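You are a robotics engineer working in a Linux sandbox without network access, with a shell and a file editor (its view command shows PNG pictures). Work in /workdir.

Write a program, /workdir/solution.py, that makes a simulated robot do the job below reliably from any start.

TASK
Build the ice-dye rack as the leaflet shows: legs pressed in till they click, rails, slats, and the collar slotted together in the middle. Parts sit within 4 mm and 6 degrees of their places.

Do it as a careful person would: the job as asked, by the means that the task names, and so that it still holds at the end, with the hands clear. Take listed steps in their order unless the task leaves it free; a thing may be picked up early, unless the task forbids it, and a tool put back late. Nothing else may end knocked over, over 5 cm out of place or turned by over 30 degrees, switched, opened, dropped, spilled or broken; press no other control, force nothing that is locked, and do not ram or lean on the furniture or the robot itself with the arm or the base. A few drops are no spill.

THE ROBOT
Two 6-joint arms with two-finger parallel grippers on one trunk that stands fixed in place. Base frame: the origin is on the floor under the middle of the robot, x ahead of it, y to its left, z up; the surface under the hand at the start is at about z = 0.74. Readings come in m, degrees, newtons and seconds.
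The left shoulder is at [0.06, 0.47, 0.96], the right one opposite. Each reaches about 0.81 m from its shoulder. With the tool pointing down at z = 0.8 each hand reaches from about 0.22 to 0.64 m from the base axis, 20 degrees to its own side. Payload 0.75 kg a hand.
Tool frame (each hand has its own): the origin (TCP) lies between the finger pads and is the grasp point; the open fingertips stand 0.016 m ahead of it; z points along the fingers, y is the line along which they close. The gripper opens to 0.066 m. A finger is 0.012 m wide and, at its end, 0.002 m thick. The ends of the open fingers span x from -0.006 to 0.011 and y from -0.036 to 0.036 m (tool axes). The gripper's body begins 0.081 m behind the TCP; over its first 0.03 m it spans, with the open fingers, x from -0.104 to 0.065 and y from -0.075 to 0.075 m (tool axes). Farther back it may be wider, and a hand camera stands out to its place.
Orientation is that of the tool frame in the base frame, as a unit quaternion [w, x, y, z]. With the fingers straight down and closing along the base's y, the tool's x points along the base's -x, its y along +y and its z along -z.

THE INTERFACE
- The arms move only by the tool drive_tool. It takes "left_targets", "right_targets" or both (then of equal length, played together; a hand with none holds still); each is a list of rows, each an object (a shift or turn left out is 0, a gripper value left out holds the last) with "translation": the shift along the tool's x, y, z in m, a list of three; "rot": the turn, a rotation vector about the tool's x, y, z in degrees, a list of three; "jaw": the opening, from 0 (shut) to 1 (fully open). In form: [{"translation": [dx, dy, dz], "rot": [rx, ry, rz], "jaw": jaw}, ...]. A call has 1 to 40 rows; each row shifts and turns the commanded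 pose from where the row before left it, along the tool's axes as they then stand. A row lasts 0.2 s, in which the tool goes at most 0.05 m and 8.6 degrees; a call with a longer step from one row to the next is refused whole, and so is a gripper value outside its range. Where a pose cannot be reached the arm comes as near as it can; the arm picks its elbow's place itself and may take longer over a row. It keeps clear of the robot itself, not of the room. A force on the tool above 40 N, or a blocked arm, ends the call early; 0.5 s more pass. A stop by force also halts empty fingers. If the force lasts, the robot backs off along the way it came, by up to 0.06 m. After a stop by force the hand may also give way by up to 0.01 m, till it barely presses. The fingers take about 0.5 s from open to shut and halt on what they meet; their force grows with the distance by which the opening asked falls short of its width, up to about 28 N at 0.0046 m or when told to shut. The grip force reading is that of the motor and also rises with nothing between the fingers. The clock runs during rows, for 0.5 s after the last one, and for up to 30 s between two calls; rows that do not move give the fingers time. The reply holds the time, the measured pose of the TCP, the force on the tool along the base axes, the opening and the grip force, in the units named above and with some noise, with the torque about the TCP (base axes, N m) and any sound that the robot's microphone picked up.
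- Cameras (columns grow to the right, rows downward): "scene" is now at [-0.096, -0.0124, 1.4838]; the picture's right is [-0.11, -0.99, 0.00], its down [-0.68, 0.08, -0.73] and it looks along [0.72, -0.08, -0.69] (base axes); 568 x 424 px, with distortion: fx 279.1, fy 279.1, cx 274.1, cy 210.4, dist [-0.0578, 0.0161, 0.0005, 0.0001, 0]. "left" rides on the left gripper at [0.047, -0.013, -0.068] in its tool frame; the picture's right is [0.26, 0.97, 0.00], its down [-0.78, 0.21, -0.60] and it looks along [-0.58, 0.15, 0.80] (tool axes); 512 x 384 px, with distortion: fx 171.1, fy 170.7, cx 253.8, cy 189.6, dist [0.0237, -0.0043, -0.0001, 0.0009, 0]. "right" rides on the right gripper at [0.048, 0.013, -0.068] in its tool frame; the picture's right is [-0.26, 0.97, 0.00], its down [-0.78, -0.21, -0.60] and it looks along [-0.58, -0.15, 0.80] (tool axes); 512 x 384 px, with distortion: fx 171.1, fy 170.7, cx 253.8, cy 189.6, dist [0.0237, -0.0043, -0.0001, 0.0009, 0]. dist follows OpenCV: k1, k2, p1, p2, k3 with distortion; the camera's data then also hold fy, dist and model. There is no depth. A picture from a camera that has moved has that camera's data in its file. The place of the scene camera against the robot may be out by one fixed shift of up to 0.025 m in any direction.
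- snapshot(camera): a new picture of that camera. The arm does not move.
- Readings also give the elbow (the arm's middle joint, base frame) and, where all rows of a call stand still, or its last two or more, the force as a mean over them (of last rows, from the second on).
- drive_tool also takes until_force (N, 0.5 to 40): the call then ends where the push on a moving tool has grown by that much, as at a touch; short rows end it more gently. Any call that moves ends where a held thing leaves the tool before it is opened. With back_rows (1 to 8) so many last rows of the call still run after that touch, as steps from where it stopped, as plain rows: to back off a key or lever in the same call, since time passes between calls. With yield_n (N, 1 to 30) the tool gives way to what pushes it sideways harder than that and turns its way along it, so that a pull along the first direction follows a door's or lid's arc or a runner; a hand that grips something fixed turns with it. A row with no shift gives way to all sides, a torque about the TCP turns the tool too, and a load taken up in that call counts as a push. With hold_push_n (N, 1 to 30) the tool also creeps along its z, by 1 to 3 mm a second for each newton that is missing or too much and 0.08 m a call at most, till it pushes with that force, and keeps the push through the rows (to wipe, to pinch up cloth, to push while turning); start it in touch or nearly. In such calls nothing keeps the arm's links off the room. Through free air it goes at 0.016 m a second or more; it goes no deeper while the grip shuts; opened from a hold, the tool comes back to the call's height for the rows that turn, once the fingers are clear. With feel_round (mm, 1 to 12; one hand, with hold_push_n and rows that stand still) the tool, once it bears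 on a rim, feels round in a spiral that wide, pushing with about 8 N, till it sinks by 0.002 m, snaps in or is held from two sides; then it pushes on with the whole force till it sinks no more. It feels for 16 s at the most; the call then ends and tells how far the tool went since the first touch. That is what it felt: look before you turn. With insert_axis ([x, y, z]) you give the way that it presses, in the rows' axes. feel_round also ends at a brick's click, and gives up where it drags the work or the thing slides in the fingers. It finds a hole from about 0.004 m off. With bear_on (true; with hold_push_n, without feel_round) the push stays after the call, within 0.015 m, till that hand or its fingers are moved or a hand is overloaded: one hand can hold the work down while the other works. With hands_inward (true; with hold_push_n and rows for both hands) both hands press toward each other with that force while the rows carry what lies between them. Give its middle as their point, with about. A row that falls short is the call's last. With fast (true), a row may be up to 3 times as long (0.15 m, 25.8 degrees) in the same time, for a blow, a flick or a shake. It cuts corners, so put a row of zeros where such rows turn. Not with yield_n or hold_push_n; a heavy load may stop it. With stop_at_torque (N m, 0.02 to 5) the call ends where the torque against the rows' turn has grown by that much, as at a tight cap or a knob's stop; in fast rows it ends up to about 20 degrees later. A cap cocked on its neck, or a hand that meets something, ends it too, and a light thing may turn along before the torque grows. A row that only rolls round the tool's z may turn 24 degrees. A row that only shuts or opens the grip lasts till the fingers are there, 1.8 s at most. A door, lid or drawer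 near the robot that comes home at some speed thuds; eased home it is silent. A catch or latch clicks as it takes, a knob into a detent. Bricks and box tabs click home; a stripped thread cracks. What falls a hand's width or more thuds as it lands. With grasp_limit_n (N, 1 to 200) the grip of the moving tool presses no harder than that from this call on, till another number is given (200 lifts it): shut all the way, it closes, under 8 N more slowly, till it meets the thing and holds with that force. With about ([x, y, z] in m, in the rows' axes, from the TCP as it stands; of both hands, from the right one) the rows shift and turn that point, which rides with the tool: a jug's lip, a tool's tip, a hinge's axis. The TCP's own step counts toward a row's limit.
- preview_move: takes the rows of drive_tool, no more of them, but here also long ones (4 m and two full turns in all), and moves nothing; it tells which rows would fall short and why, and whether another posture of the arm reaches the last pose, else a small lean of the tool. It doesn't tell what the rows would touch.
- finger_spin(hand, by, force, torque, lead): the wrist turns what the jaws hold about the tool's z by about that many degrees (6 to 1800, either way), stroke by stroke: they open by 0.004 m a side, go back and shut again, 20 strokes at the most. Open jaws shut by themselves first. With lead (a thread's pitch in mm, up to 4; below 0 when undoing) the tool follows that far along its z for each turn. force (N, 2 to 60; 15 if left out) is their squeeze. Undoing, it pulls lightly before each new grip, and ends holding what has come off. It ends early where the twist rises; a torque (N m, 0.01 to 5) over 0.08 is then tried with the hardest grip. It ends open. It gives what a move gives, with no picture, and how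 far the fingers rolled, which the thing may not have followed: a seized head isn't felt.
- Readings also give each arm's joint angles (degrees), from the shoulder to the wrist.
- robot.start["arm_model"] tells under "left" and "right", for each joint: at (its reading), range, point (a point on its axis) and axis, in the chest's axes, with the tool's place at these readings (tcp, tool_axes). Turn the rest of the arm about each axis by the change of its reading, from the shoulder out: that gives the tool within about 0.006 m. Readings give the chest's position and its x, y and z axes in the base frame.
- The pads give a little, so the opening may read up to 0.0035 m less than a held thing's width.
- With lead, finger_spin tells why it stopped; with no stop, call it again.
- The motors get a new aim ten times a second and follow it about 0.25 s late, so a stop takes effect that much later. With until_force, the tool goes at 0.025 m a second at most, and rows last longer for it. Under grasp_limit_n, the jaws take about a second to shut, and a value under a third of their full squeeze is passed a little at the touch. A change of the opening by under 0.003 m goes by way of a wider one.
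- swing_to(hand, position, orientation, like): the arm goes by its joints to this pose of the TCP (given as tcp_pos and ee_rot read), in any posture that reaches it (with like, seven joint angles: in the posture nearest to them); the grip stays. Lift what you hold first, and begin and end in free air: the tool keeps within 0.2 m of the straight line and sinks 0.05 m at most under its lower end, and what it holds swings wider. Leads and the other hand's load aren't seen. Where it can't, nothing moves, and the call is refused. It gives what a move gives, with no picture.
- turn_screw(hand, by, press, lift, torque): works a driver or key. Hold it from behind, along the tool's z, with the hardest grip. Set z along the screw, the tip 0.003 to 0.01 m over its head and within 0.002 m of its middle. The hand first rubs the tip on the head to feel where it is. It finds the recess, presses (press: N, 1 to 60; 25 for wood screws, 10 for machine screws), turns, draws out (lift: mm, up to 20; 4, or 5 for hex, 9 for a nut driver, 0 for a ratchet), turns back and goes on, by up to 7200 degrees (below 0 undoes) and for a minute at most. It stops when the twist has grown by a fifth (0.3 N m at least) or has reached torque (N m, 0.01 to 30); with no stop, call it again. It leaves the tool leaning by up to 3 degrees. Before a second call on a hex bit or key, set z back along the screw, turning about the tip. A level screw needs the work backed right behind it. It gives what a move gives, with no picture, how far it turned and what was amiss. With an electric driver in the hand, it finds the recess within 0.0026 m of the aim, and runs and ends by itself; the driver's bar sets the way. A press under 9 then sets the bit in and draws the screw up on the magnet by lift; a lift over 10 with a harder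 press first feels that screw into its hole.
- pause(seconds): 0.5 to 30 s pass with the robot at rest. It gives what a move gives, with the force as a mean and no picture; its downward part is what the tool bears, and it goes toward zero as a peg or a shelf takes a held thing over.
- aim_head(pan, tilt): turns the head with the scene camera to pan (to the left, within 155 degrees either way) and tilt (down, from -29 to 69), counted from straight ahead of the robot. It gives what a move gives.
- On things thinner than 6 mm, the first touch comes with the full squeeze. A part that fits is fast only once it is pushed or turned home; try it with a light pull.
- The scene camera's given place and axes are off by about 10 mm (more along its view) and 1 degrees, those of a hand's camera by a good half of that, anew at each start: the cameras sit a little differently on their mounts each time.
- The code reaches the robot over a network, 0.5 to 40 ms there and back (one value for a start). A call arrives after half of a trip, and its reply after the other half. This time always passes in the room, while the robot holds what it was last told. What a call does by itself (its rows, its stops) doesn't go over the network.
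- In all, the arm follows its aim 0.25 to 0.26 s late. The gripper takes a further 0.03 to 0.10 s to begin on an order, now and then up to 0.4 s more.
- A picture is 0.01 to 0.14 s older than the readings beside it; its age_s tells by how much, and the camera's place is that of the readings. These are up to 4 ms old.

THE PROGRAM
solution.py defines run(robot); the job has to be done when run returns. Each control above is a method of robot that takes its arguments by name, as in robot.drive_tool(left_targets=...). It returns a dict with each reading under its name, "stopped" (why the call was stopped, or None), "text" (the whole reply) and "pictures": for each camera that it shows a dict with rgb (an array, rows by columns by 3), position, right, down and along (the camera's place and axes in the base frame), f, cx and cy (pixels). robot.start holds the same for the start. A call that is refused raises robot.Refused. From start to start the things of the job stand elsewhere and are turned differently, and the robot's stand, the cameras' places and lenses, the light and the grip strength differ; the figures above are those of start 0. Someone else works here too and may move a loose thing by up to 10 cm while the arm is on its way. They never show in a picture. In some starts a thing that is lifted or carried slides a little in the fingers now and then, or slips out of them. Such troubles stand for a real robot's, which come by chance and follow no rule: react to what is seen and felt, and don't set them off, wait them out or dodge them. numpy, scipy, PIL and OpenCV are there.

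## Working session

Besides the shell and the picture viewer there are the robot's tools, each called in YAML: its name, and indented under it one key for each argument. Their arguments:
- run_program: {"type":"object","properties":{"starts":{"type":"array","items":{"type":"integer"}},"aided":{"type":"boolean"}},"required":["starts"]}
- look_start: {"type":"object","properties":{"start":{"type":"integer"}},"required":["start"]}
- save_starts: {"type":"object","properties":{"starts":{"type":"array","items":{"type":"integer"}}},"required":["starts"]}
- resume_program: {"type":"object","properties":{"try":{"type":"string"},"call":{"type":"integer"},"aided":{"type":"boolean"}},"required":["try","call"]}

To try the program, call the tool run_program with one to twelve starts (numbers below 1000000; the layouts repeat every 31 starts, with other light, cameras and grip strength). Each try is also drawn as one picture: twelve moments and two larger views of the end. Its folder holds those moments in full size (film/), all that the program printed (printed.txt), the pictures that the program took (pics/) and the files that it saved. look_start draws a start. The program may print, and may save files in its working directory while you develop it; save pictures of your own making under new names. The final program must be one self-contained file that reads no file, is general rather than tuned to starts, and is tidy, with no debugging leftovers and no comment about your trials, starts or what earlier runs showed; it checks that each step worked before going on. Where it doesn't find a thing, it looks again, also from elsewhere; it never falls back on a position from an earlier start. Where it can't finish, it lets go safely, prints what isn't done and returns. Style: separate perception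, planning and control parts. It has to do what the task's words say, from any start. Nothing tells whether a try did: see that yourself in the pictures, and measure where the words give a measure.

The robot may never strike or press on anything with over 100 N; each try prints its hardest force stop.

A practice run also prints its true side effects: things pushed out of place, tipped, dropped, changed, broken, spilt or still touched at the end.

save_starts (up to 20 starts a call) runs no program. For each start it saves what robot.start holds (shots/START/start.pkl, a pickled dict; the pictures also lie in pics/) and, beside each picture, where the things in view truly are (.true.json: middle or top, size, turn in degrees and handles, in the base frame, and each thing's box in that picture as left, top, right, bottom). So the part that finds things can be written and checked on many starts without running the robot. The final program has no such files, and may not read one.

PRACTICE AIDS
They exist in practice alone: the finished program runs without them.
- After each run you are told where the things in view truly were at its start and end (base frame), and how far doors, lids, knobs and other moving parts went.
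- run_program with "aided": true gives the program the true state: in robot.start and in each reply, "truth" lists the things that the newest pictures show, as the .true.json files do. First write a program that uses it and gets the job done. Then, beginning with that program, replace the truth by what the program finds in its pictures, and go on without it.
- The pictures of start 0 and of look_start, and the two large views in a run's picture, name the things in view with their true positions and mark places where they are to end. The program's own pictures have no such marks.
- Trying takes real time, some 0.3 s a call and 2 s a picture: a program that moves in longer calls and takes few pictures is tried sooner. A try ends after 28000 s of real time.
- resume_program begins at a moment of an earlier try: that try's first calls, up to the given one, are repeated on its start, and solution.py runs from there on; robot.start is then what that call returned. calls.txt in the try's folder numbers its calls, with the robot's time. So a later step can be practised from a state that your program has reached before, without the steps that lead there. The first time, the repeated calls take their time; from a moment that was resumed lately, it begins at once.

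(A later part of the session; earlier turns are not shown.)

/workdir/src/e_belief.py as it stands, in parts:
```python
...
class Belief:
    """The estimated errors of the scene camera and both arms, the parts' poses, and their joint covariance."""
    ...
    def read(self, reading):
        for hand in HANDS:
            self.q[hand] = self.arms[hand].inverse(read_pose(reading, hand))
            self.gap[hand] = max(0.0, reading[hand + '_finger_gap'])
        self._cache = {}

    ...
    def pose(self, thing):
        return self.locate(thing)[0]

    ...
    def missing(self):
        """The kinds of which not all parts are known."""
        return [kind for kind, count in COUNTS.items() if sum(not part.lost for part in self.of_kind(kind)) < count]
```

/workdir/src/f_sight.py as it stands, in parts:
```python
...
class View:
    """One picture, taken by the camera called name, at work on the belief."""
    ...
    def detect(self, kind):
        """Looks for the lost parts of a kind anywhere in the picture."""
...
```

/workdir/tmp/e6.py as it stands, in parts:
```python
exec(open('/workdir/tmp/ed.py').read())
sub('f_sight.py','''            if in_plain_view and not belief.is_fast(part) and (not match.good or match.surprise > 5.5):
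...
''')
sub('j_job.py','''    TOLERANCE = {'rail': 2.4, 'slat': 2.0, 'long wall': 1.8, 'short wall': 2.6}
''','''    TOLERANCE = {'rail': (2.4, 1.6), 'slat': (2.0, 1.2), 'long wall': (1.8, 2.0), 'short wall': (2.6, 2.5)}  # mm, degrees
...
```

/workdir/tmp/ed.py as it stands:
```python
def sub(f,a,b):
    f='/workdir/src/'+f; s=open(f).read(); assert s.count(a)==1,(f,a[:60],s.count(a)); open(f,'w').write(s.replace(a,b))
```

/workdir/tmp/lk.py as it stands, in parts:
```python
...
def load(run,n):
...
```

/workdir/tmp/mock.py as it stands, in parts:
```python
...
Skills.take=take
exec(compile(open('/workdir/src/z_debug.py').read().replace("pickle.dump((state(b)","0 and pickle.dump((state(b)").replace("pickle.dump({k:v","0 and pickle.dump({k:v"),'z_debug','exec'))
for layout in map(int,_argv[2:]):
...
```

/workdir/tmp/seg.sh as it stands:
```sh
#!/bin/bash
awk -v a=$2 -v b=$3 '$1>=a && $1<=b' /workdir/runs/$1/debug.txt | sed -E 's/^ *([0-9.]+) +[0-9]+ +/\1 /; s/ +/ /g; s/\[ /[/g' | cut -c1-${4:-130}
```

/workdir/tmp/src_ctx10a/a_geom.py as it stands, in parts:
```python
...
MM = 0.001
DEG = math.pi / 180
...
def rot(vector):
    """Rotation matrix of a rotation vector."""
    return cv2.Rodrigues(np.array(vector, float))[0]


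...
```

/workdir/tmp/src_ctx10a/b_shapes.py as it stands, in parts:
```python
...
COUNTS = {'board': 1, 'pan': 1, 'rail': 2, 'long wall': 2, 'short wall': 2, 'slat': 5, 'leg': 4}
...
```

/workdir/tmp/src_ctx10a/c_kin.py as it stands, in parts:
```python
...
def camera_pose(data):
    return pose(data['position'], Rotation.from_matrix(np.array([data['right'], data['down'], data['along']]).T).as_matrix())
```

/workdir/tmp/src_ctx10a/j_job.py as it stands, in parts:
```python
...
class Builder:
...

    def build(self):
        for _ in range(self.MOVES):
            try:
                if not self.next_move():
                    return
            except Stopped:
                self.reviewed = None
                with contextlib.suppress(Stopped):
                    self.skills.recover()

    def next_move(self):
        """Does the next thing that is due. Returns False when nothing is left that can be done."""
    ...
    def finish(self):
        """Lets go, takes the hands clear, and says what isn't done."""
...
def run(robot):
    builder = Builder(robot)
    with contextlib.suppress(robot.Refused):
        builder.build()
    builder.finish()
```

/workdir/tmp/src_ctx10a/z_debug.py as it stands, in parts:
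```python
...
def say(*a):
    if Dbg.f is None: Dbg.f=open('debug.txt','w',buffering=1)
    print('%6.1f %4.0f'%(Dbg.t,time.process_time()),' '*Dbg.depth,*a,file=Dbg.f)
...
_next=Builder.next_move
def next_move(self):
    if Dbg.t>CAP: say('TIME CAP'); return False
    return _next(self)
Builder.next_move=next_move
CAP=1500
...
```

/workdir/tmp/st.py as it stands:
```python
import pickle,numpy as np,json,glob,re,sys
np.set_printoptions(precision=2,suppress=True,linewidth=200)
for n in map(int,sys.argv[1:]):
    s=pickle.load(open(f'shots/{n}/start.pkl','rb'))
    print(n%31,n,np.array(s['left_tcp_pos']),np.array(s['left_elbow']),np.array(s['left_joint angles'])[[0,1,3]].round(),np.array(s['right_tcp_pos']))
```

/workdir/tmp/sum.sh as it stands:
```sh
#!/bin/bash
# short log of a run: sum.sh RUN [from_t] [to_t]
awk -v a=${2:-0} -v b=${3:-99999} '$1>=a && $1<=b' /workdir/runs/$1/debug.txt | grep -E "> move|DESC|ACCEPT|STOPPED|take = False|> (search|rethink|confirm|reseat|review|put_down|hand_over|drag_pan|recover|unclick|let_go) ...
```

```bash
cd /workdir; cat > tmp/s2.py <<'E'
# first scene look with extra camera error
exec(open('/workdir/tmp/lk.py').read())
runs=sorted(os.path.basename(r) for r in glob.glob('/workdir/runs/02[0-4]*') if os.path.exists(r+'/looks/001.pkl'))
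rng=np.random.default_rng(int(sys.argv[1])); bad=0;n=0
for run in runs[int(sys.argv[1])%2::2]:
    b0,camera,data,parts,search,truth=load(run,1)
    if camera!='scene' or not truth: continue
    for rep in range(2):
        b=Belief(pickle.load(open(f'/workdir/runs/{run}/looks/start.pkl','rb'))); b.q,b.gap=b0.q,b0.gap
        e=rng.normal(size=6)*np.r_[10,10,20,1,1,1]
        C=camera_pose(data)@pose(e[:3]*MM,rot(e[3:]*DEG)); d=dict(data,position=C[:3,3],right=C[:3,0],down=C[:3,1],along=C[:3,2])
        v=View(b,camera,d)
        for k in COUNTS: v.detect(k)
        n+=1
        if b.pan.lost or v.matches[b.board].score<0.62 or b.missing(): print(run,e.round(),[round(m.score,2) for m in list(v.matches.values())[:2]],b.missing(),flush=True)
print(n)
E
(timeout 570 python3 tmp/s2.py 0 > tmp/o0.txt 2>&1 &) ; timeout 570 python3 tmp/s2.py 1; sleep 5; cat tmp/o0.txt
```

```text
022_start65 [ 21. -11.  -8.   2.   1.   1.] [0.87, 0.75] ['leg']
022_start88 [ 6.  9.  6. -1.  1. -1.] [0.83, 0.75] ['rail']
022_start88 [  9. -11.  18.  -0.  -1.  -0.] [0.84, 0.74] ['rail']
022_start92 [  1.   3. -20.  -1.   0.  -0.] [0.73, 0.73] ['leg']
022_start92 [  2.   8. -33.   0.   1.  -0.] [0.75, 0.76] ['leg']
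023_start101 [-8.  8.  5.  1. -0. -1.] [0.74, 0.79] ['leg']
023_start101 [-1. -4. 16.  0. -2. -1.] [0.74, 0.78] ['leg']
023_start103 [ 9.  3. -2. -0.  1. -2.] [0.69, 0.73] ['long wall']
023_start108 [ 18.  -1. -14.   0.  -0.   1.] [0.75, 0.77] ['short wall']
023_start108 [  0.   0. -14.   0.  -1.   1.] [0.76, 0.77] ['slat']
023_start97 [ 15. -15. -49.   1.   3.  -1.] [0.75, 0.76] ['short wall', 'leg']
023_start99 [-4.  3. -4. -1. -0. -1.] [0.74, 0.69] ['short wall', 'slat', 'leg']
023_start99 [  0. -11. -22.   1.  -0.  -0.] [0.8, 0.7] ['short wall', 'slat', 'leg']
024_start132 [ 5. -4. -5.  0.  0. -1.] [0.71, 0.75] ['leg']
024_start132 [  8.  -6. -21.  -1.  -0.   2.] [0.7, 0.75] ['leg']
024_start139 [-12.   2. -43.  -0.   1.  -0.] [0.81, 0.74] ['leg']
024_start139 [-6.  2. 14.  1.  2.  0.] [0.81, 0.77] ['leg']
024_start145 [  5.   2. -19.   3.   1.  -1.] [0.74, 0.76] ['short wall', 'leg']
34
021_start31 [ 1. -1. 13.  0. -1.  0.] [0.84, 0.75] ['slat']
021_start31 [ 13.   9. -14.  -1.  -1.   0.] [0.85, 0.74] ['slat']
022_start63 [  9.   1. -15.  -1.  -0.   0.] [0.84, 0.69] ['short wall', 'leg']
022_start63 [-10.  -2.  -3.   1.   0.   0.] [0.84, 0.69] ['short wall', 'leg']
022_start90 [ -4. -12.  35.  -0.   0.  -0.] [0.84, 0.73] ['slat']
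022_start90 [16. 13. 13. -2.  0.  1.] [0.85, 0.74] ['long wall', 'slat']
023_start105 [ -2. -11.  17.  -1.  -1.   1.] [0.88, 0.7] ['slat']
023_start107 [ 7. -8. 28.  1.  1.  1.] [0.73, 0.77] ['long wall', 'leg']
023_start98 [ 4. 13. -0.  1.  1.  1.] [0.82, 0.71] ['leg']
024_start138 [  3.  -1. -24.  -2.   1.  -0.] [0.68, 0.83] ['long wall']
024_start138 [-5. -2. 36. -0.  0. -1.] [0.76, 0.83] ['long wall']
024_start140 [16.  9. 21.  0.  1.  0.] [0.82, 0.73] ['slat']
024_start140 [  6.  -2. -29.   1.  -2.  -0.] [0.82, 0.73] ['slat']
024_start142 [ -2. -10.  12.  -0.  -0.   1.] [0.87, 0.76] ['long wall', 'leg']
34
```

save_starts:
  starts: [170,201,232,263,294,325,356,387,418,449,158,189,220,251,282,180,211,242,273,304]

```text
shots/170: start.pkl, pics/000_scene.true.json, pics/000_right.true.json, pics/000_left.true.json
shots/201: start.pkl, pics/000_scene.true.json, pics/000_right.true.json, pics/000_left.true.json
shots/232: start.pkl, pics/000_scene.true.json, pics/000_right.true.json, pics/000_left.true.json
shots/263: start.pkl, pics/000_scene.true.json, pics/000_right.true.json, pics/000_left.true.json
shots/294: start.pkl, pics/000_scene.true.json, pics/000_right.true.json, pics/000_left.true.json
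shots/325: start.pkl, pics/000_scene.true.json, pics/000_right.true.json, pics/000_left.true.json
shots/356: start.pkl, pics/000_scene.true.json, pics/000_right.true.json, pics/000_left.true.json
shots/387: start.pkl, pics/000_scene.true.json, pics/000_right.true.json, pics/000_left.true.json
shots/418: start.pkl, pics/000_scene.true.json, pics/000_right.true.json, pics/000_left.true.json
shots/449: start.pkl, pics/000_scene.true.json, pics/000_right.true.json, pics/000_left.true.json
shots/158: start.pkl, pics/000_scene.true.json, pics/000_right.true.json, pics/000_left.true.json
shots/189: start.pkl, pics/000_scene.true.json, pics/000_right.true.json, pics/000_left.true.json
shots/220: start.pkl, pics/000_scene.true.json, pics/000_right.true.json, pics/000_left.true.json
shots/251: start.pkl, pics/000_scene.true.json, pics/000_right.true.json, pics/000_left.true.json
shots/282: start.pkl, pics/000_scene.true.json, pics/000_right.true.json, pics/000_left.true.json
shots/180: start.pkl, pics/000_scene.true.json, pics/000_right.true.json, pics/000_left.true.json
shots/211: start.pkl, pics/000_scene.true.json, pics/000_right.true.json, pics/000_left.true.json
shots/242: start.pkl, pics/000_scene.true.json, pics/000_right.true.json, pics/000_left.true.json
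shots/273: start.pkl, pics/000_scene.true.json, pics/000_right.true.json, pics/000_left.true.json
shots/304: start.pkl, pics/000_scene.true.json, pics/000_right.true.json, pics/000_left.true.json
```

save_starts:
  starts: [178,209,240,271,302,333,156,187,161,192,164,195,176,207,168,199,230,159,190,221]

```text
shots/178: start.pkl, pics/000_scene.true.json, pics/000_right.true.json, pics/000_left.true.json
shots/209: start.pkl, pics/000_scene.true.json, pics/000_right.true.json, pics/000_left.true.json
shots/240: start.pkl, pics/000_scene.true.json, pics/000_right.true.json, pics/000_left.true.json
shots/271: start.pkl, pics/000_scene.true.json, pics/000_right.true.json, pics/000_left.true.json
shots/302: start.pkl, pics/000_scene.true.json, pics/000_right.true.json, pics/000_left.true.json
shots/333: start.pkl, pics/000_scene.true.json, pics/000_right.true.json, pics/000_left.true.json
shots/156: start.pkl, pics/000_scene.true.json, pics/000_right.true.json, pics/000_left.true.json
shots/187: start.pkl, pics/000_scene.true.json, pics/000_right.true.json, pics/000_left.true.json
shots/161: start.pkl, pics/000_scene.true.json, pics/000_right.true.json, pics/000_left.true.json
shots/192: start.pkl, pics/000_scene.true.json, pics/000_right.true.json, pics/000_left.true.json
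shots/164: start.pkl, pics/000_scene.true.json, pics/000_right.true.json, pics/000_left.true.json
shots/195: start.pkl, pics/000_scene.true.json, pics/000_right.true.json, pics/000_left.true.json
shots/176: start.pkl, pics/000_scene.true.json, pics/000_right.true.json, pics/000_left.true.json
shots/207: start.pkl, pics/000_scene.true.json, pics/000_right.true.json, pics/000_left.true.json
shots/168: start.pkl, pics/000_scene.true.json, pics/000_right.true.json, pics/000_left.true.json
shots/199: start.pkl, pics/000_scene.true.json, pics/000_right.true.json, pics/000_left.true.json
shots/230: start.pkl, pics/000_scene.true.json, pics/000_right.true.json, pics/000_left.true.json
shots/159: start.pkl, pics/000_scene.true.json, pics/000_right.true.json, pics/000_left.true.json
shots/190: start.pkl, pics/000_scene.true.json, pics/000_right.true.json, pics/000_left.true.json
shots/221: start.pkl, pics/000_scene.true.json, pics/000_right.true.json, pics/000_left.true.json
```

```bash
cd /workdir; python3 tmp/st.py 170 201 232 263 294 325 356 387 418 449 158 189 220 251 282 180 211 242 273 304 178 209 240 271 302 333 156 187 161 192 164 195 176 207 168 199 230 159 190 221 | sed -E 's/ +/ /g; s/\[ /[/g' | awk '{print $1,$2,$3,$4,$5,"|",$(NF-2),$(NF-1),$NF}' | paste - -
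```

```text
15 170 [0.35 0.04 0.96] | [0.4 -0.34 1.05]	15 201 [0.29 0.05 1.08] | [0.37 -0.32 1.03]
15 232 [0.28 0.05 1.07] | [0.41 -0.31 1.04]	15 263 [0.28 0.08 1.07] | [0.39 -0.25 1.05]
15 294 [0.35 0.03 0.96] | [0.43 -0.27 1.03]	15 325 [0.35 0.04 1.01] | [0.42 -0.33 0.99]
15 356 [0.34 0.09 1.04] | [0.31 -0.28 1.09]	15 387 [0.35 0.05 0.96] | [0.36 -0.22 1.02]
15 418 [0.34 0.09 1.02] | [0.35 -0.31 1.09]	15 449 [0.35 0.03 0.96] | [0.39 -0.32 1.03]
3 158 [0.35 0.08 1.04] | [0.35 -0.23 1.02]	3 189 [0.29 0.05 1.05] | [0.31 -0.17 1.06]
3 220 [0.27 0.1 1.07] | [0.35 -0.23 1.03]	3 251 [0.34 0.11 1.01] | [0.39 -0.26 1.04]
3 282 [0.29 0.05 1.07] | [0.35 -0.22 1.04]	25 180 [0.34 0.1 1. | [0.4 -0.32 1.07]
25 211 [0.35 0.06 0.96] | -0.29 1. ]	25 242 [0.34 0.1 1.02] | -0.2 1. ]
25 273 [0.35 0.08 1.02] | [0.36 -0.21 1.03]	25 304 [0.28 0.09 1.07] | -0.23 1. ]
23 178 [0.42 0.26 1.01] | [0.29 -0.04 1.04]	23 209 [0.34 0.24 1.05] | [0.35 -0.05 0.99]
23 240 [0.38 0.31 1.04] | [0.29 -0.05 1.05]	23 271 [0.36 0.21 1.05] | [0.35 -0.04 1.02]
23 302 [0.42 0.34 1.03] | [0.28 -0.07 1.07]	23 333 [0.4 0.25 1.05] | [0.29 -0.05 1.08]
1 156 [0.3 0.47 0.99] | -0.33 1. ]	1 187 [0.3 0.47 1.04] | [0.33 -0.26 1.08]
6 161 [0.3 0.47 1.01] | [0.44 -0.35 1.02]	6 192 [0.3 0.47 1.04] | [0.34 -0.24 1.09]
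9 164 [0.3 0.47 1.04] | [0.35 -0.23 1.06]	9 195 [0.3 0.47 1.04] | [0.36 -0.22 1.02]
21 176 [0.3 0.47 1.04] | [0.34 -0.37 1.04]	21 207 [0.3 0.47 1.04] | [0.37 -0.44 0.99]
13 168 [0.28 0.06 1.06] | [0.37 -0.28 1.01]	13 199 [0.35 0.05 0.98] | [0.35 -0.22 1.07]
13 230 [0.35 0.06 0.96] | [0.31 -0.17 1.08]	4 159 [0.34 0.11 1.04] | -0.18 1. ]
4 190 [0.33 0.13 1.01] | [0.4 -0.23 0.98]	4 221 [0.33 0.12 1. | [0.32 -0.15 1.02]
```

```bash
cd /workdir; cat > tmp/e1.py <<'E'
exec(open('/workdir/tmp/ed.py').read())
sub('j_job.py',"""    def build(self):
        for _ in range(self.MOVES):
            try:
                if not self.next_move():
                    return
            except Stopped:
""","""    def build(self):
        \"\"\"A stop, or a calculation that has no answer, ends the move at hand but not the job.\"\"\"
        for _ in range(self.MOVES):
            try:
                if not self.next_move():
                    return
            except (Stopped, ValueError):
""")
sub('j_job.py',"""    with contextlib.suppress(robot.Refused):
        builder.build()
    builder.finish()""","""    try:
        builder.build()
    except Exception as error:
        print(f'Cannot go on: {error!r}')
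    builder.finish()""")
sub('z_debug.py',"""    return _next(self)
""","""    try: return _next(self)
    except Stopped: raise
    except Exception:
        import traceback; say('STOPPED EXC',traceback.format_exc()); print('EXC',traceback.format_exc()[-600:]); raise
""")
E
python3 tmp/e1.py; tmp/sum.sh 024_start141 | head -120; cat tmp/fe.py | head -30
```

```text
45 > search
45 MOVE c1.2 ra2 l 0 -> l 0 seat(rail 442 328)
74 MOVE c2.5 ra3 l 15 -> l 15 seat(rail 358 304)
94 MOVE c0.6 lo4 r 0 -> r 0 seat(long wall 442 -236)
119 MOVE c0.3 le20 r 0 -> r 0 seat(leg 466 -176)
141 > drag_pan plan c1.5 pa1 r -15 -> r -15 seat(pan 430 27)
166 MOVE c0.5 le20 r -30 -> r -30 seat(leg 105 68)
193 D True h 0.5 beside 2.0 ['snap']
198 ACCEPT? le20 [-0.  0. -0.] 0.1 mm 0.1 deg
198 MOVE c2.3 le17 r -15 -> r -15 seat(leg 406 28)
225 MOVE c0.2 le17 r 15 -> r 15 seat(leg -105 68)
254 D True h -0.6 beside 0.8 ['snap']
259 ACCEPT? le17 [-0. -0. -0.] 0.1 mm 0.2 deg
259 MOVE c2.3 le18 r -15 -> r -15 seat(leg 406 28)
283 MOVE c0.1 le18 l 15 -> l 15 seat(leg 105 -68)
308 D False h 14.5 beside 1.3 []
321 D False h 14.5 beside 1.1 []
335 D False h 14.0 beside 1.2 []
347 D False h 14.6 beside 1.1 []
348 > put_down le18
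359 MOVE c0.2 le18 l 0 -> l 0 seat(leg 105 -68)
387 D True h 0.1 beside 0.6 ['snap']
391 ACCEPT? le18 [-0.  -0.1  0. ] 0.1 mm 0.1 deg
391 MOVE c0.1 le19 r -15 -> r -15 seat(leg -105 -68)
417 D True h 0.3 beside 0.4 ['snap']
422 ACCEPT? le19 [ 0. -0. -0.] 0.0 mm 0.0 deg
422 > review 3
433 MOVE c0.4 ra2 l 30 -> l 30 seat(rail 0 -68)
467 D True h 0.2 beside 1.1 []
471 ACCEPT? ra2 [ 0.4 -0.1 -0. ] 0.4 mm 0.3 deg
471 MOVE c0.1 ra3 l 0 -> l 0 seat(rail 0 68)
501 D True h -0.2 beside 0.5 []
505 ACCEPT? ra3 [-0.5 -0.2 -0.1] 0.6 mm 0.3 deg
505 > review 4
514 MOVE c0.7 sl14 l 30 -> l 30 seat(slat -72 0)
542 D True h 6.7 beside 2.3 []
546 ACCEPT? sl14 [-0.3 -3.2  0.1] 3.2 mm 0.1 deg
546 > confirm sl14 seat(slat -72 0) 0.4
557 > reseat sl14 seat(slat -72 0)
576 ACCEPT? sl14 [-0.4 -0.1 -0.1] 0.5 mm 0.5 deg
576 MOVE c0.7 sl11 l -15 -> l -15 seat(slat -36 0)
603 D True h -0.4 beside 1.7 []
607 ACCEPT? sl11 [-0.3 -1.3 -0. ] 1.3 mm 0.2 deg
607 MOVE c0.4 sl10 l -15 -> l -15 seat(slat 0 0)
633 D True h -1.1 beside 1.1 []
637 ACCEPT? sl10 [ 0.1  1.3 -0. ] 1.3 mm 0.1 deg
637 MOVE c0.5 sl12 l 0 -> l 0 seat(slat 36 0)
660 D True h -0.4 beside 0.6 []
664 ACCEPT? sl12 [-0.3  3.2 -0. ] 3.2 mm 0.1 deg
664 > confirm sl12 seat(slat 36 0) 0.4
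671 > reseat sl12 seat(slat 36 0)
686 ACCEPT? sl12 [-0.3  0.5 -0. ] 0.6 mm 0.1 deg
686 MOVE c0.6 sl13 l -30 -> l -30 seat(slat 72 0)
710 D True h 0.7 beside 0.5 []
714 ACCEPT? sl13 [ 0.1 -1.3 -0. ] 1.3 mm 0.4 deg
714 > review 5
723 > confirm ra3 seat(rail 0 68) 2
739 MOVE c0.4 lo5 r 30 -> r 30 seat(long wall 0 -46)
773 D True h -0.1 beside 0.3 []
777 ACCEPT? lo5 [ 0.8 -0.2 -0.2] 0.8 mm 0.7 deg
777 MOVE c0.2 lo4 r -15 -> r -15 seat(long wall 0 46)
803 D True h 0.3 beside 0.8 []
808 ACCEPT? lo4 [-0.2 -0.6  0.1] 0.6 mm 0.2 deg
808 > review 6
820 > confirm ra3 seat(rail 0 68) 2
835 MOVE c4.0 sh8 r 45 HANDOVER -> l -30 seat(short wall 66 0)
850 > hand_over sh8 plan c2.4 sh8 r 45 HANDOVER -> l -30 seat(short wall 66 0)
899 D True h -0.2 beside 0.6 []
903 ACCEPT? sh8 [ 0.1 -0.8 -0.1] 0.8 mm 0.2 deg
903 MOVE c0.1 sh7 r -15 -> r -15 seat(short wall -66 0)
934 D True h -0.5 beside 2.0 []
938 ACCEPT? sh7 [ 1.2 -0.7 -0.2] 1.4 mm 0.6 deg
938 > review None
950 > confirm ra3 seat(rail 0 68) 2
# final errors: truth vs seat, belief vs truth (pan frame). usage: fe.py RUN...
import sys
exec(open('/workdir/tmp/lk.py').read().split("if __name__")[0])
np.set_printoptions(precision=1,suppress=True,linewidth=200)
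allrows=[]
for run in sys.argv[1:]:
    N=len(glob.glob(f'/workdir/runs/{run}/looks/[0-9]*.pkl')); tr=[]
    for n in (N,N-1,N-2):
        t=pickle.load(open(f'/workdir/runs/{run}/looks/{n:03d}.pkl','rb'))[5]
        if t is None: break
        t=t['things'] if isinstance(t,dict) else t
        tr+=[x for x in t if x['name'] in KIND and not any(y['name']==x['name'] and norm(np.array(y['centre'])-x['centre'])<0.006 for y in tr)] if n>N-2 else []
    if not tr: continue
    b,v,_=replay(run,N); pan=[t for t in tr if t['name']=='drip pan'][0]
    legs=np.array([t['centre'] for t in tr if t['name']=='rack leg']); th=math.radians(pan['yaw'])
    if (b.pose(b.pan)[:2,0]@[math.cos(th),math.sin(th)])<0: th+=math.pi
    P=flat_pose(*pan['centre'],th)
    # refine the pan's yaw and centre by the legs and rails
    pts=[(apply(inv(P),np.array(t['centre'])),KIND[t['name']]) for t in tr]
    L=np.array([p for p,k in pts if k=='leg' and abs(abs(p[0])-.105)<.005 and abs(abs(p[1])-.068)<.005])
    if len(L)>=2:
        Nn=np.sign(L[:,:2])*(0.105,0.068); d=L[:,:2]-Nn; dth=np.sum(Nn[:,0]*d[:,1]-Nn[:,1]*d[:,0])/np.sum(Nn**2); P=P@flat_pose(0,0,0,dth)
    out=[]
    for p in b.parts:
        if p.seat and p.kind!='leg':
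            c=[apply(inv(P),np.array(t['centre'])) for t in tr if KIND[t['name']]==p.kind]
            if not c: continue
            c=min(c,key=lambda c:norm(c-p.seat.T[:3,3])); e=(c-p.seat.T[:3,3])*1000; bel=(p.local[:3,3]-p.seat.T[:3,3])*1000
            allrows.append((p.kind,e,bel)); out.append('%s %.1f(%.1f)'%(nm(p),norm(e),norm(bel)))
    print(run,' '.join(out))
```

```bash
cd /workdir; timeout 200 python3 tmp/fe.py 024_start129 024_start132 024_start138 024_start139 024_start140 024_start141 024_start145 024_start146
```

```text
024_start129 ra2 1.0(1.3) ra3 0.8(0.4) lo4 1.1(0.5) lo5 1.6(0.8) sh7 1.0(0.9) sh8 2.3(1.7) sl10 1.4(1.3) sl11 1.2(1.1) sl12 0.8(0.8) sl13 1.2(0.5) sl14 1.2(1.5)
024_start132 ra2 1.8(2.7) ra3 1.5(1.0) lo4 0.7(0.7) lo5 0.7(0.4) sh7 0.7(0.1) sh8 1.1(0.6) sl10 1.3(0.4) sl11 1.6(1.0) sl12 1.3(0.4) sl13 1.4(1.3) sl14 2.2(1.5)
024_start138 ra2 1.1(0.6) ra3 1.2(1.2) lo4 1.5(0.7) lo5 1.3(0.7) sh7 3.1(2.2) sh8 1.0(0.1) sl10 1.7(0.9) sl11 1.4(1.1) sl12 1.0(0.6) sl13 1.4(0.9) sl14 1.6(1.6)
024_start139 ra2 1.4(1.6) ra3 1.3(1.4) lo4 0.8(0.3) lo5 0.8(1.4) sh7 1.3(0.8) sh8 1.3(0.8) sl10 0.8(0.5) sl11 2.1(2.0) sl12 0.9(0.3) sl13 0.8(0.6) sl14 0.8(0.4)
024_start140 ra2 1.2(1.7) ra3 1.2(1.3) lo4 1.4(1.3) lo5 1.3(0.8) sh7 1.1(0.8) sh8 0.7(0.8) sl10 1.6(1.4) sl11 0.7(0.7) sl12 0.7(0.5) sl13 2.4(2.0) sl14 1.2(0.6)
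024_start141 ra2 1.2(1.0) ra3 1.2(2.1) lo4 1.8(1.2) lo5 1.0(1.0) sh7 2.3(2.1) sh8 1.3(1.3) sl10 1.6(1.3) sl11 1.9(1.7) sl12 0.8(0.4) sl13 1.6(1.7) sl14 1.6(1.2)
024_start145 ra2 1.1(0.6) ra3 1.0(1.0) lo4 0.8(0.6) lo5 0.9(0.6) sh7 0.7(0.7) sh8 1.1(0.7) sl10 1.9(2.1) sl11 1.9(1.3) sl12 1.6(1.3) sl13 1.6(0.8) sl14 1.2(0.7)
024_start146 ra2 1.4(1.2) ra3 1.0(1.2) lo4 1.3(0.4) lo5 1.3(0.9) sh7 2.4(1.4) sh8 1.2(1.2) sl10 1.4(1.5) sl11 1.6(1.0) sl12 1.4(1.4) sl13 2.5(2.6) sl14 1.7(1.2)
rail 16 true mean [ 0.3 -0.2 -0.7] sd [0.8 0.6 0. ] belief-true mean [-0.  -0.3 -0.1] sd [0.5 0.4 0.6] max [1.1 1.  1.8]
long wall 16 true mean [ 0.3  0.4 -0.7] sd [0.6 0.6 0. ] belief-true mean [-0.  -0.2  0.7] sd [0.5 0.3 0.2] max [1.1 0.6 1.1]
short wall 16 true mean [ 0.5  0.4 -0.7] sd [0.6 1.1 0. ] belief-true mean [-0.1 -0.1  0.6] sd [0.3 0.5 0.1] max [0.7 0.9 0.8]
slat 40 true mean [ 0.2 -0.4 -0.7] sd [0.7 1.  0. ] belief-true mean [-0.1 -0.   0.4] sd [0.4 0.4 0.2] max [0.9 0.9 0.7]
```

```bash
cd /workdir; tmp/seg.sh 024_start141 270 322 170; cat tmp/tr.py
```

```text
270.0 < grip right 0 = 16.5
270.0 < take = True
271.6 > deliver le18 seat(leg 406 28)
271.6 > lower le18 r[site [0.5 -0.8 12.5] lean -15 open 40 c0.0] seat(leg 406 28) [0. 0. 0. -0. 0. 0.]
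274.9 look 43 right pa1:0.89/0.4 d[-0.1 0.4 0.1] [-0.1 -0.1 -0. ] le18:0.83/0.6 d[0.3 0. -0.6] [-0.4 -0.9 0. ] le20:0.82/0.4 ra3:0.75/0.3 sl11:0.80/0.4
276.9 steer z811.4 err [1.3 2.5 4.6] [0.6 -0.5 0.2] F [0.7 1.6 1.8]
277.6 steer z806.0 err [0.6 1. 1.2] [0. -0.2 -0.2] F [1.4 1.9 2. ]
278.4 steer z800.0 err [-1.1 -0.1 0.4] [0. 0.1 -0.3] F [0.4 2.2 2.1]
279.1 steer z796.4 err [-0.6 0.2 0.9] [0.1 -0.1 0.2] F [-0.1 1.3 6.7]
279.1 < lower = True
279.1 > release le18 r[site [0.5 -0.8 12.5] lean -15 open 40 c0.0] seat(leg 406 28)
280.7 < grip right 40 = 39.5
283.3 look 44 right pa1:0.85/0.5 d[0.1 0. -0.1] [-0. 0. -0.] le18:0.80/1.0 d[0.4 0.1 0.2] [0. 0.8 0. ] sl11:0.97/1.0
283.3 < release = 
283.3 < move = True
283.3 > move plan c0.1 le18 l[site [3.1 0. 12. ] lean 15 open 40 c0.0] -> l[site [3.1 0. 12. ] lean 15 open 40 c0.0] seat(leg 105 -68)
287.1 ANCHOR right adrift moved [-2.2 -0.9 0.2]
287.1 > take le18 l[site [3.1 0. 12. ] lean 15 open 40 c0.0]
290.8 look 45 left le18:0.81/1.0 d[1.1 -1.2 0.4] [0. -0.2 0.3] pa1:0.87/0.6 d[1. -1.3 0.9] [0. 0.1 0.2] le20:0.50/0.3 bad ra3:0.71/0.5 sl11:0.98/0.9
292.3 look 46 left le18:0.72/1.0 d[-0.1 0.2 -0.1] [-0. -0. -0.1] pa1:0.87/0.4 d[-0.1 0.2 -0.4] [-0. -0. -0.1] sl11:0.97/0.6
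293.2 steer z817.5 err [-1.5 -0.6 -1. ] [0.1 0.1 -0.3] F [0.1 1.2 1.5]
294.0 steer z811.5 err [-1.1 -0.7 -0.8] [0.1 -0.1 -0.3] F [-0.5 0.7 1.1]
294.7 steer z805.6 err [-1.2 -0.5 -1.2] [0.3 0.2 -0.4] F [-3.7 2.9 1. ]
295.4 steer z799.5 err [0.5 -1.4 0.7] [-0. -0. 0.2] F [0.7 -1.6 1.8]
296.1 steer z797.5 err [0.7 -0.6 0.7] [-0.1 0.1 0.1] F [1.4 -1.1 2.2]
297.0 < grip left 0 = 16.7
297.0 < take = True
298.8 > deliver le18 seat(leg 105 -68)
298.8 > lower le18 l[site [1.5 -2.6 12.3] lean 15 open 40 c0.0] seat(leg 105 -68) [0. 0. 0. -0. -0. 0.]
300.3 look 47 left pa1:0.80/0.3 d[-0. 0.2 -0. ] [-0. -0. -0.1] le18:0.59/0.5 d[3. -0.2 -1.2] [0. 4.8 -0. ] sl11:0.94/0.2 le20:0.84/0.8 ra3:0.77/0.1
301.6 look 48 left pa1:0.90/0.3 d[-0.2 -0. 0.1] [-0. -0. 0.] sl11:0.94/0.2 d[-0.1 -0. 0.1] [-0. 0. 0.] le20:0.81/0.8 ra3:0.85/0.2
302.4 steer z832.6 err [2. -0.9 2.5] [-0.1 -0.5 0.2] F [1. -1.2 1.4]
303.2 steer z829.6 err [0.1 0.1 -2.4] [0.3 0.3 0.2] F [-6.9 4.5 -0.1]
303.9 steer z824.2 err [0.7 -0.1 1.4] [0.1 -0. 0.1] F [1.7 -0.8 0.8]
304.6 steer z821.2 err [-0.3 0.6 0.2] [0.2 -0. -0.1] F [1.6 -1.6 2.2]
305.3 steer z818.2 err [0.1 0.3 -0.9] [0.2 -0. -0.1] F [3.1 -1.6 1.4]
306.1 steer z817.6 err [-0.7 0.4 -1.6] [0.2 -0. -0. ] F [3.5 -1.7 4. ]
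306.8 steer z813.0 err [-0.5 0.1 2.7] [0.1 -0.1 0.1] F [3.1 0. 11.5]
307.7 bear 4 moved [-0.1 -0.5 0.1] F [5. -4.4 14.3]
308.6 bear 7 moved [-0.2 -0.1 -0. ] F [5.5 -4.8 15.8]
308.6 DESCENDED False h 14.5 beside 1.3 []
310.3 < lower = False
310.3 > lower le18 l[site [2.5 -4. 10.8] lean 10 open 40 c0.0] seat(leg 105 -68) [-0. 0. 0. 0. -0. -0.]
310.3 ANCHOR left adrift moved [0.2 -0.1 0.5]
312.5 look 49 left pa1:0.86/0.3 d[0.3 0.2 -0.2] [-0.1 0.1 0.1] le18:0.33/0.5 bad d[-0. -0. -0.] [0. -0. 0.] sl11:0.93/0.2 le20:0.81/0.8 ra3:0.82/0.2
313.8 look 50 left pa1:0.89/0.3 d[-0.2 0. 0.2] [0. -0.1 -0. ] sl11:0.94/0.2 d[-0.1 0.1 0. ] [0. -0. -0.] le20:0.79/0.8 ra3:0.85/0.2
314.6 steer z832.6 err [0.7 0.9 -0. ] [0.1 -0.2 0.1] F [2.1 -1.7 1.9]
315.4 steer z829.6 err [-0.5 0.6 -2.4] [0.1 0.2 -0.1] F [-3.6 2.7 0. ]
316.1 steer z824.1 err [-1. 1.1 -0.1] [0.1 0.4 -0.1] F [-2.1 1.2 0.3]
316.8 steer z821.0 err [0.5 -0.1 -0.5] [-0.1 0.2 -0.1] F [-1.8 0.5 2.5]
317.5 steer z817.6 err [1.3 0.1 0.4] [-0.1 -0.2 0.1] F [3.1 -1.1 1.5]
318.2 steer z817.6 err [1. 0.2 -0.1] [-0.1 -0.2 0.1] F [2.6 -0.7 1.7]
319.0 steer z814.5 err [0.7 -0.3 1.7] [-0.2 -0.3 0. ] F [2.4 -0.4 3.9]
319.7 steer z811.5 err [0.7 -0.4 4.7] [-0.2 -0.3 0. ] F [-6.6 5.3 5.1]
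320.6 bear 4 moved [-0.4 -0.2 -0.4] F [1.9 0. 13.7]
321.5 bear 7 moved [-0.3 -0.2 -0.1] F [-1.1 0.3 15.6]
321.5 DESCENDED False h 14.5 beside 1.1 []
# truth of parts in the pan's frame over a range of looks (only changes are shown).  usage: tr.py RUN prefix,prefix N0 N1
import sys,pickle,numpy as np,math,re
np.set_printoptions(precision=1,suppress=True,linewidth=200)
KIND={'drip pan':'pa','notched rail':'ra','rack slat':'sl','rack leg':'le','long collar wall':'lo','short collar wall':'sh'}
run,kinds,a,b=sys.argv[1],sys.argv[2].split(','),int(sys.argv[3]),int(sys.argv[4])
times={int(m[2]):float(m[1]) for m in re.finditer(r'^\s*(\S+)\s+\d+\s+look (\d+)',open(f'/workdir/runs/{run}/debug.txt').read(),re.M)}
pan=None; seen=[]
for n in range(1,b+1):
    try: tr=pickle.load(open(f'/workdir/runs/{run}/looks/{n:03d}.pkl','rb'))[5]
    except FileNotFoundError: break
    tr=tr['things'] if isinstance(tr,dict) else tr
    if n==a and len(sys.argv)>5: print(tr[0])
    for t in tr:
        if t['name']=='drip pan': pan=t
    if n<a: continue
    th=math.radians(pan['yaw']); R=np.array([[math.cos(th),math.sin(th),0],[-math.sin(th),math.cos(th),0],[0,0,1]]); out=[]
    for t in tr:
        k=KIND.get(t['name'])
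        if k in kinds:
            key=[x for x in t if 'turn' in x or 'yaw' in x][0]; c=np.array(t['centre']); sig=np.r_[c*1000,t[key],t.get('tilt',0)]
            if any(np.abs(sig-s).max()<1.1 for s in seen): continue
            seen.append(sig); p=R@(c-pan['centre'])*1000 if k!='pa' else c*1000
            out.append('%s%s y%.1f t%s'%(k,p,(t[key]-(k!='pa')*math.degrees(th)+45)%180-45,t.get('tilt','-')))
    if out: print(n,times.get(n),' '.join(out))
```

```bash
cd /workdir; python3 tmp/tr.py 024_start141 le 45 56; RAW=1 S=4 BOX=190,130,340,260 C=4 timeout 200 python3 tmp/lk.py 024_start141 47 49
```

```text
45 290.8 le[-103.8  -68.8   30. ] y-19.0 t0 le[ -4.5 -29.1  24. ] y55.0 t0 le[106.2 -67.2  30. ] y126.0 t0 le[374.2  47.5  20. ] y-42.0 t0
47 300.3 le[-105.2   69.2   93. ] y69.0 t1
48 301.6 le[-107.2   69.1   63. ] y68.0 t5
49 312.5 le[-108.2   68.1   85. ] y69.0 t6
51 324.7 le[-106.2   67.2   86. ] y68.0 t6
52 326.0 le[-106.2   67.2   62. ] y68.0 t6
54 339.6 le[-109.2   69.1   62. ] y69.0 t6
55 351.1 le[-238.2  122.9   62. ] y69.0 t6
56 359.3 le[-237.1  119.9   20. ] y69.0 t0
47 left pa1:0.80/0.3 le18:0.59/0.5 sl11:0.94/0.2 le20:0.84/0.8 ra3:0.77/0.1
49 left pa1:0.86/0.3 le18:0.33/0.5! sl11:0.93/0.2 le20:0.81/0.8 ra3:0.82/0.2
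```

View /workdir/tmp/a.png

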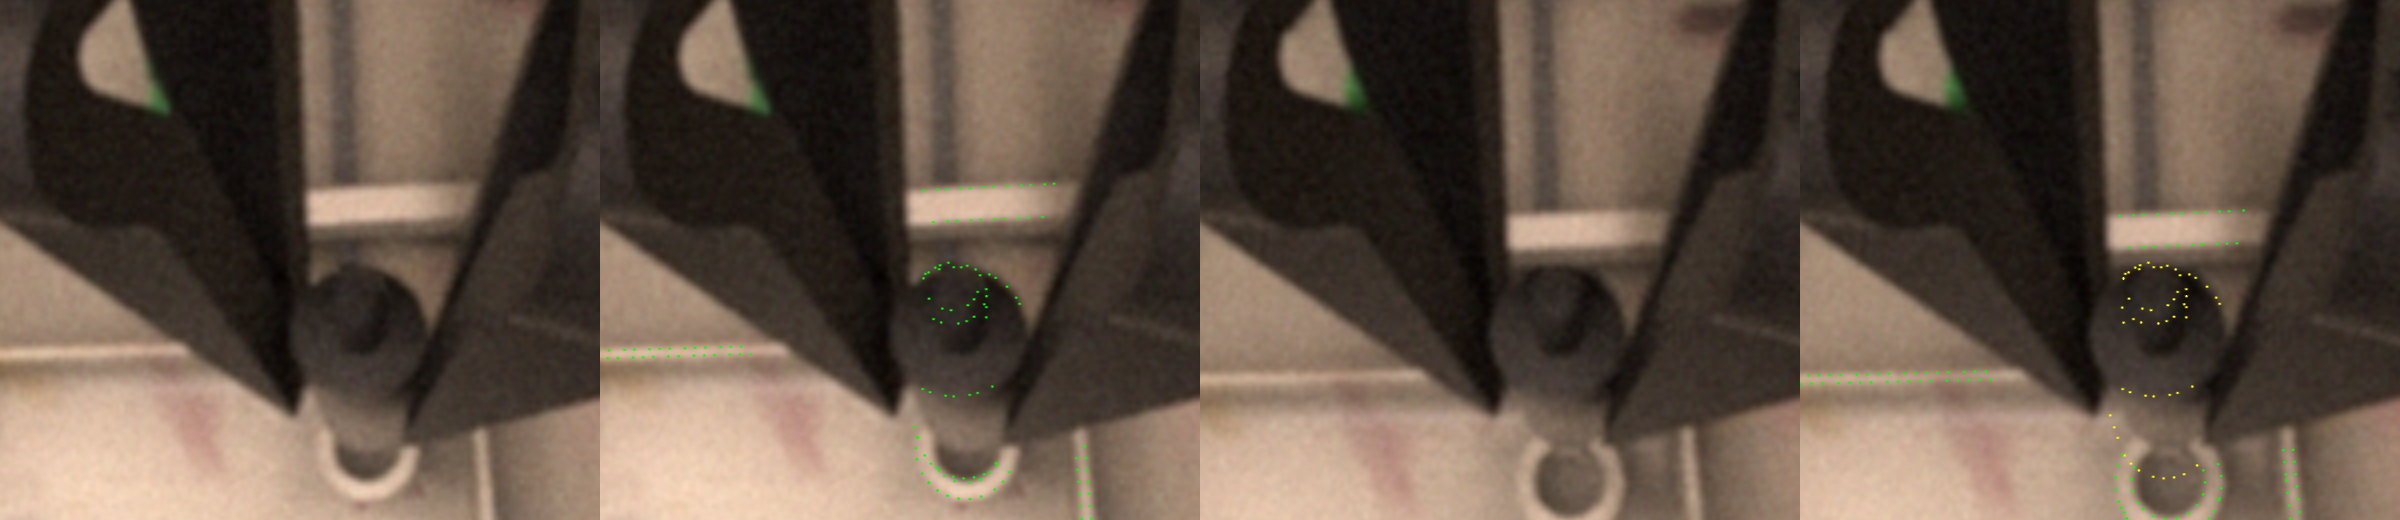

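```bash
cd /workdir; for r in runs/02[2-4]*; do python3 - $r <<'E'
import sys,re,collections
L=open(sys.argv[1]+'/debug.txt').read().split('\n') if __import__('os').path.exists(sys.argv[1]+'/debug.txt') else []
cur=None;c=collections.Counter()
for l in L:
    m=re.search(r'> lower (\w\w)\d+ .*lean (-?\d+)',l)
    if m: cur=m[1]; lean=m[2]
    if 'DESCENDED False' in l or 'DESCENDED None' in l: c['D'+cur+(lean if cur=='le' else '')]+=1
    m=re.search(r'> (reseat|put_down|confirm) (\w\w)',l)
    if m and m[1]!='confirm': c[m[1][:2]+'-'+m[2]]+=1
    if 'take = False' in l: c['takeF']+=1
    if 'STOPPED' in l: c['STOP']+=1
    if '> search' in l: c['search']+=1
    if "SOUND" in l and 'thud' in l: c['thud']+=1
if L: print(sys.argv[1][5:],L[-2].split()[0],' '.join(f'{k}:{v}' for k,v in c.items() if (k,v)!=('search',1)))
E
done
```

```text
022_start63 721.3 
022_start65 719.4 search:2 takeF:1 re-sl:1
022_start67 843.2 search:12 takeF:10 STOP:1 re-sl:1
022_start82 564.0 search:44
022_start87 760.7 takeF:1 re-sl:1 Dsh:1
022_start88 826.8 search:2 takeF:1 Dle0:1 re-sl:2
022_start90 763.7 search:2 re-sh:1 STOP:1 Dsh:1
022_start92 733.4 Dle-15:1
023_start100 999.4 search:3 takeF:1 Dra:1
023_start101 49.3 
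023_start102 993.9 re-sl:1
023_start103 955.0 search:2
023_start105 1536.0 search:4 re-ra:2 Dra:2 Dsl:12 pu-sl:5 STOP:1 takeF:3 re-sl:1
023_start106 1040.5 search:3 STOP:1 re-lo:1
023_start107 19.4 
023_start108 20.0 
023_start113 1043.5 search:2 STOP:1
023_start97 956.7 search:2 Dle-30:1
023_start98 29.2 
023_start99 976.9 
024_start129 797.5 search:2 takeF:2 Dsl:1 re-sl:1 re-lo:1 Dsh:2
024_start132 751.1 takeF:1 re-sl:1 re-lo:1
024_start138 646.4 
024_start139 747.0 Dle15:1 re-sl:1
024_start140 730.8 takeF:3
024_start141 977.5 Dle15:1 Dle10:3 pu-le:1 re-sl:2
024_start142 1514.7 STOP:62
024_start145 743.2 Dle-30:1 Dsl:2 pu-sl:1
024_start146 756.9 Dle30:1 re-sl:2
024_start147 6.5 
```

```bash
cd /workdir; ./mk.sh src/z_debug.py && timeout 500 python3 tmp/mock.py 0.07 23 18 2>&1 | tail -5
```

```text
23 The rack is built.
   sim 553 s, cpu 10 s
18 Not done: 1 x rail, 5 x slat, 2 x long wall, 2 x short wall
   sim 273 s, cpu 20 s
```

```bash
cd /workdir; cat tmp/mock.py | head -80; ls tmp/mock* 
```

```text
# kinematic mock of the robot: exercises the job logic only.  usage: mock.py TROUBLE LAYOUT...
import sys; _argv=sys.argv; sys.argv=['x']
exec(open('/workdir/tmp/p1.py').read())
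os.makedirs('/workdir/tmp/mockrun',exist_ok=True); os.chdir('/workdir/tmp/mockrun')
TROUBLE=float(_argv[1])
class Refused(Exception): pass
class FakeMatch: good=True; clear=True; seen=1.0; score=0.9
class FakeView:
    def __init__(s,parts): s.matches={p:FakeMatch() for p in parts if p.local is not None and not p.lost}
class Robot:
    Refused=Refused
    def __init__(s,layout):
        s.start=pickle.load(open(f'/workdir/shots/{layout}/start.pkl','rb')); s.truth=truth_belief(layout); s.t=0; s.gap={h:0.066 for h in HANDS}
        s.rng=np.random.default_rng(layout); s.hidden=[]; s.first=True; s.snapped=set()
    def aim_head(s,**k): pass
    def snapshot(s,camera): return {'pictures':{camera:{'rgb':np.zeros((4,4,3))}}}
    def swing_to(s,hand,position,orientation,like): assert len(like)==7; return s.drive_tool(**{hand+'_targets':[{}]})
    def drive_tool(s,**k):
        B=Dbg.b; b=B.belief; r={'stopped':None,'text':''}; s.t+=0.5+0.2*max(map(len,k.values())); r['t']=s.t
        for key,rows in k.items():
            assert 1<=len(rows)<=40
            h=key.split('_')[0]
            for row in rows:
                assert norm(row.get('translation',0))<=0.05 and norm(row.get('rot',0))<=8.6
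                if 'jaw' in row:
                    assert 0<=row['jaw']<=1
                    s.gap[h]=row['jaw']*0.066
                    if row['jaw']==0 and s.rng.random()>TROUBLE: s.gap[h]=(s.way.grasp.width-1.5)*MM
        held=b.held()
        if held and s.rng.random()<TROUBLE/10:
            s.gap[held.parent]=0; r['stopped']='slip'
            pl=next(B.planner.free_places(held,RESTING[held.kind][s.rng.integers(len(RESTING[held.kind]))],b.pose(held)[:2,3]))[1]
            s.hidden.append((held.kind,pl.T))
        elif s.rng.random()<TROUBLE/50: r['stopped']='force'
        for h in HANDS:
            T=b.arms[h].forward(B.motion.goal[h]); x,y,z,w=Rotation.from_matrix(T[:3,:3]).as_quat()
            r[h+'_tcp_pos']=T[:3,3]; r[h+'_ee_rot']=[w,x,y,z]; r[h+'_finger_gap']=s.gap[h]; r[h+'_ft_force']=[0,0,0]; r[h+'_joint angles']=[0]*7
        if held and held.kind=='leg' and any(B.planner.off_seat(held,x)[0]<0.003 for x in B.seats[:4]): r['heard']='snap'
        return r
def fake_study(self,camera,data,parts,search=()):
    b,R=self.belief,self.robot
    if R.first:
        R.first=False
        for p,t in zip(b.parts,R.truth.parts):
            if t.local is not None: b.put(p,t.local,spread(1,0.3)); p.lost=False; p.sightings=3
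    for kind,T in list(R.hidden):
        if kind in search and R.rng.random()<0.6:
            p=next(p for p in b.of_kind(kind) if p.lost); b.put(p,T,spread(1,0.3)); p.lost=False; p.seat=None; R.hidden=[x for x in R.hidden if x[1] is not T]
    for p in parts[:2]:
        if p.parent is b.pan and p.kind!='leg' and R.rng.random()<TROUBLE: b.shift(p,shifted(b.pose(p),EX*0.005))
    return FakeView(parts)
Eyes.study=fake_study
_mis=Belief.mislay
def mis(self,part):
    if part.parent not in HANDS: Dbg.b.robot.hidden.append((part.kind,self.pose(part)))
    _mis(self,part)
Belief.mislay=mis
_take=Skills.take
def take(self,part,way): self.motion.robot.way=way; return _take(self,part,way)
Skills.take=take
exec(compile(open('/workdir/src/z_debug.py').read().replace("pickle.dump((state(b)","0 and pickle.dump((state(b)").replace("pickle.dump({k:v","0 and pickle.dump({k:v"),'z_debug','exec'))
for layout in map(int,_argv[2:]):
    Dbg.t=0; CAP=3000; Dbg.f=open(f'debug{layout}.txt','w',buffering=1); t=time.time(); R=Robot(layout); print(layout,end=' ',flush=True); run(R); print('   sim %.0f s, cpu %.0f s'%(R.t,time.time()-t),flush=True)
tmp/mock.py

tmp/mockrun:
calls.pkl
debug0.txt
debug10.txt
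debug11.txt
debug12.txt
debug13.txt
debug14.txt
debug18.txt
debug19.txt
debug2.txt
debug20.txt
debug23.txt
debug25.txt
debug4.txt
debug5.txt
debug6.txt
debug7.txt
debug8.txt
debug9.txt
looks
```

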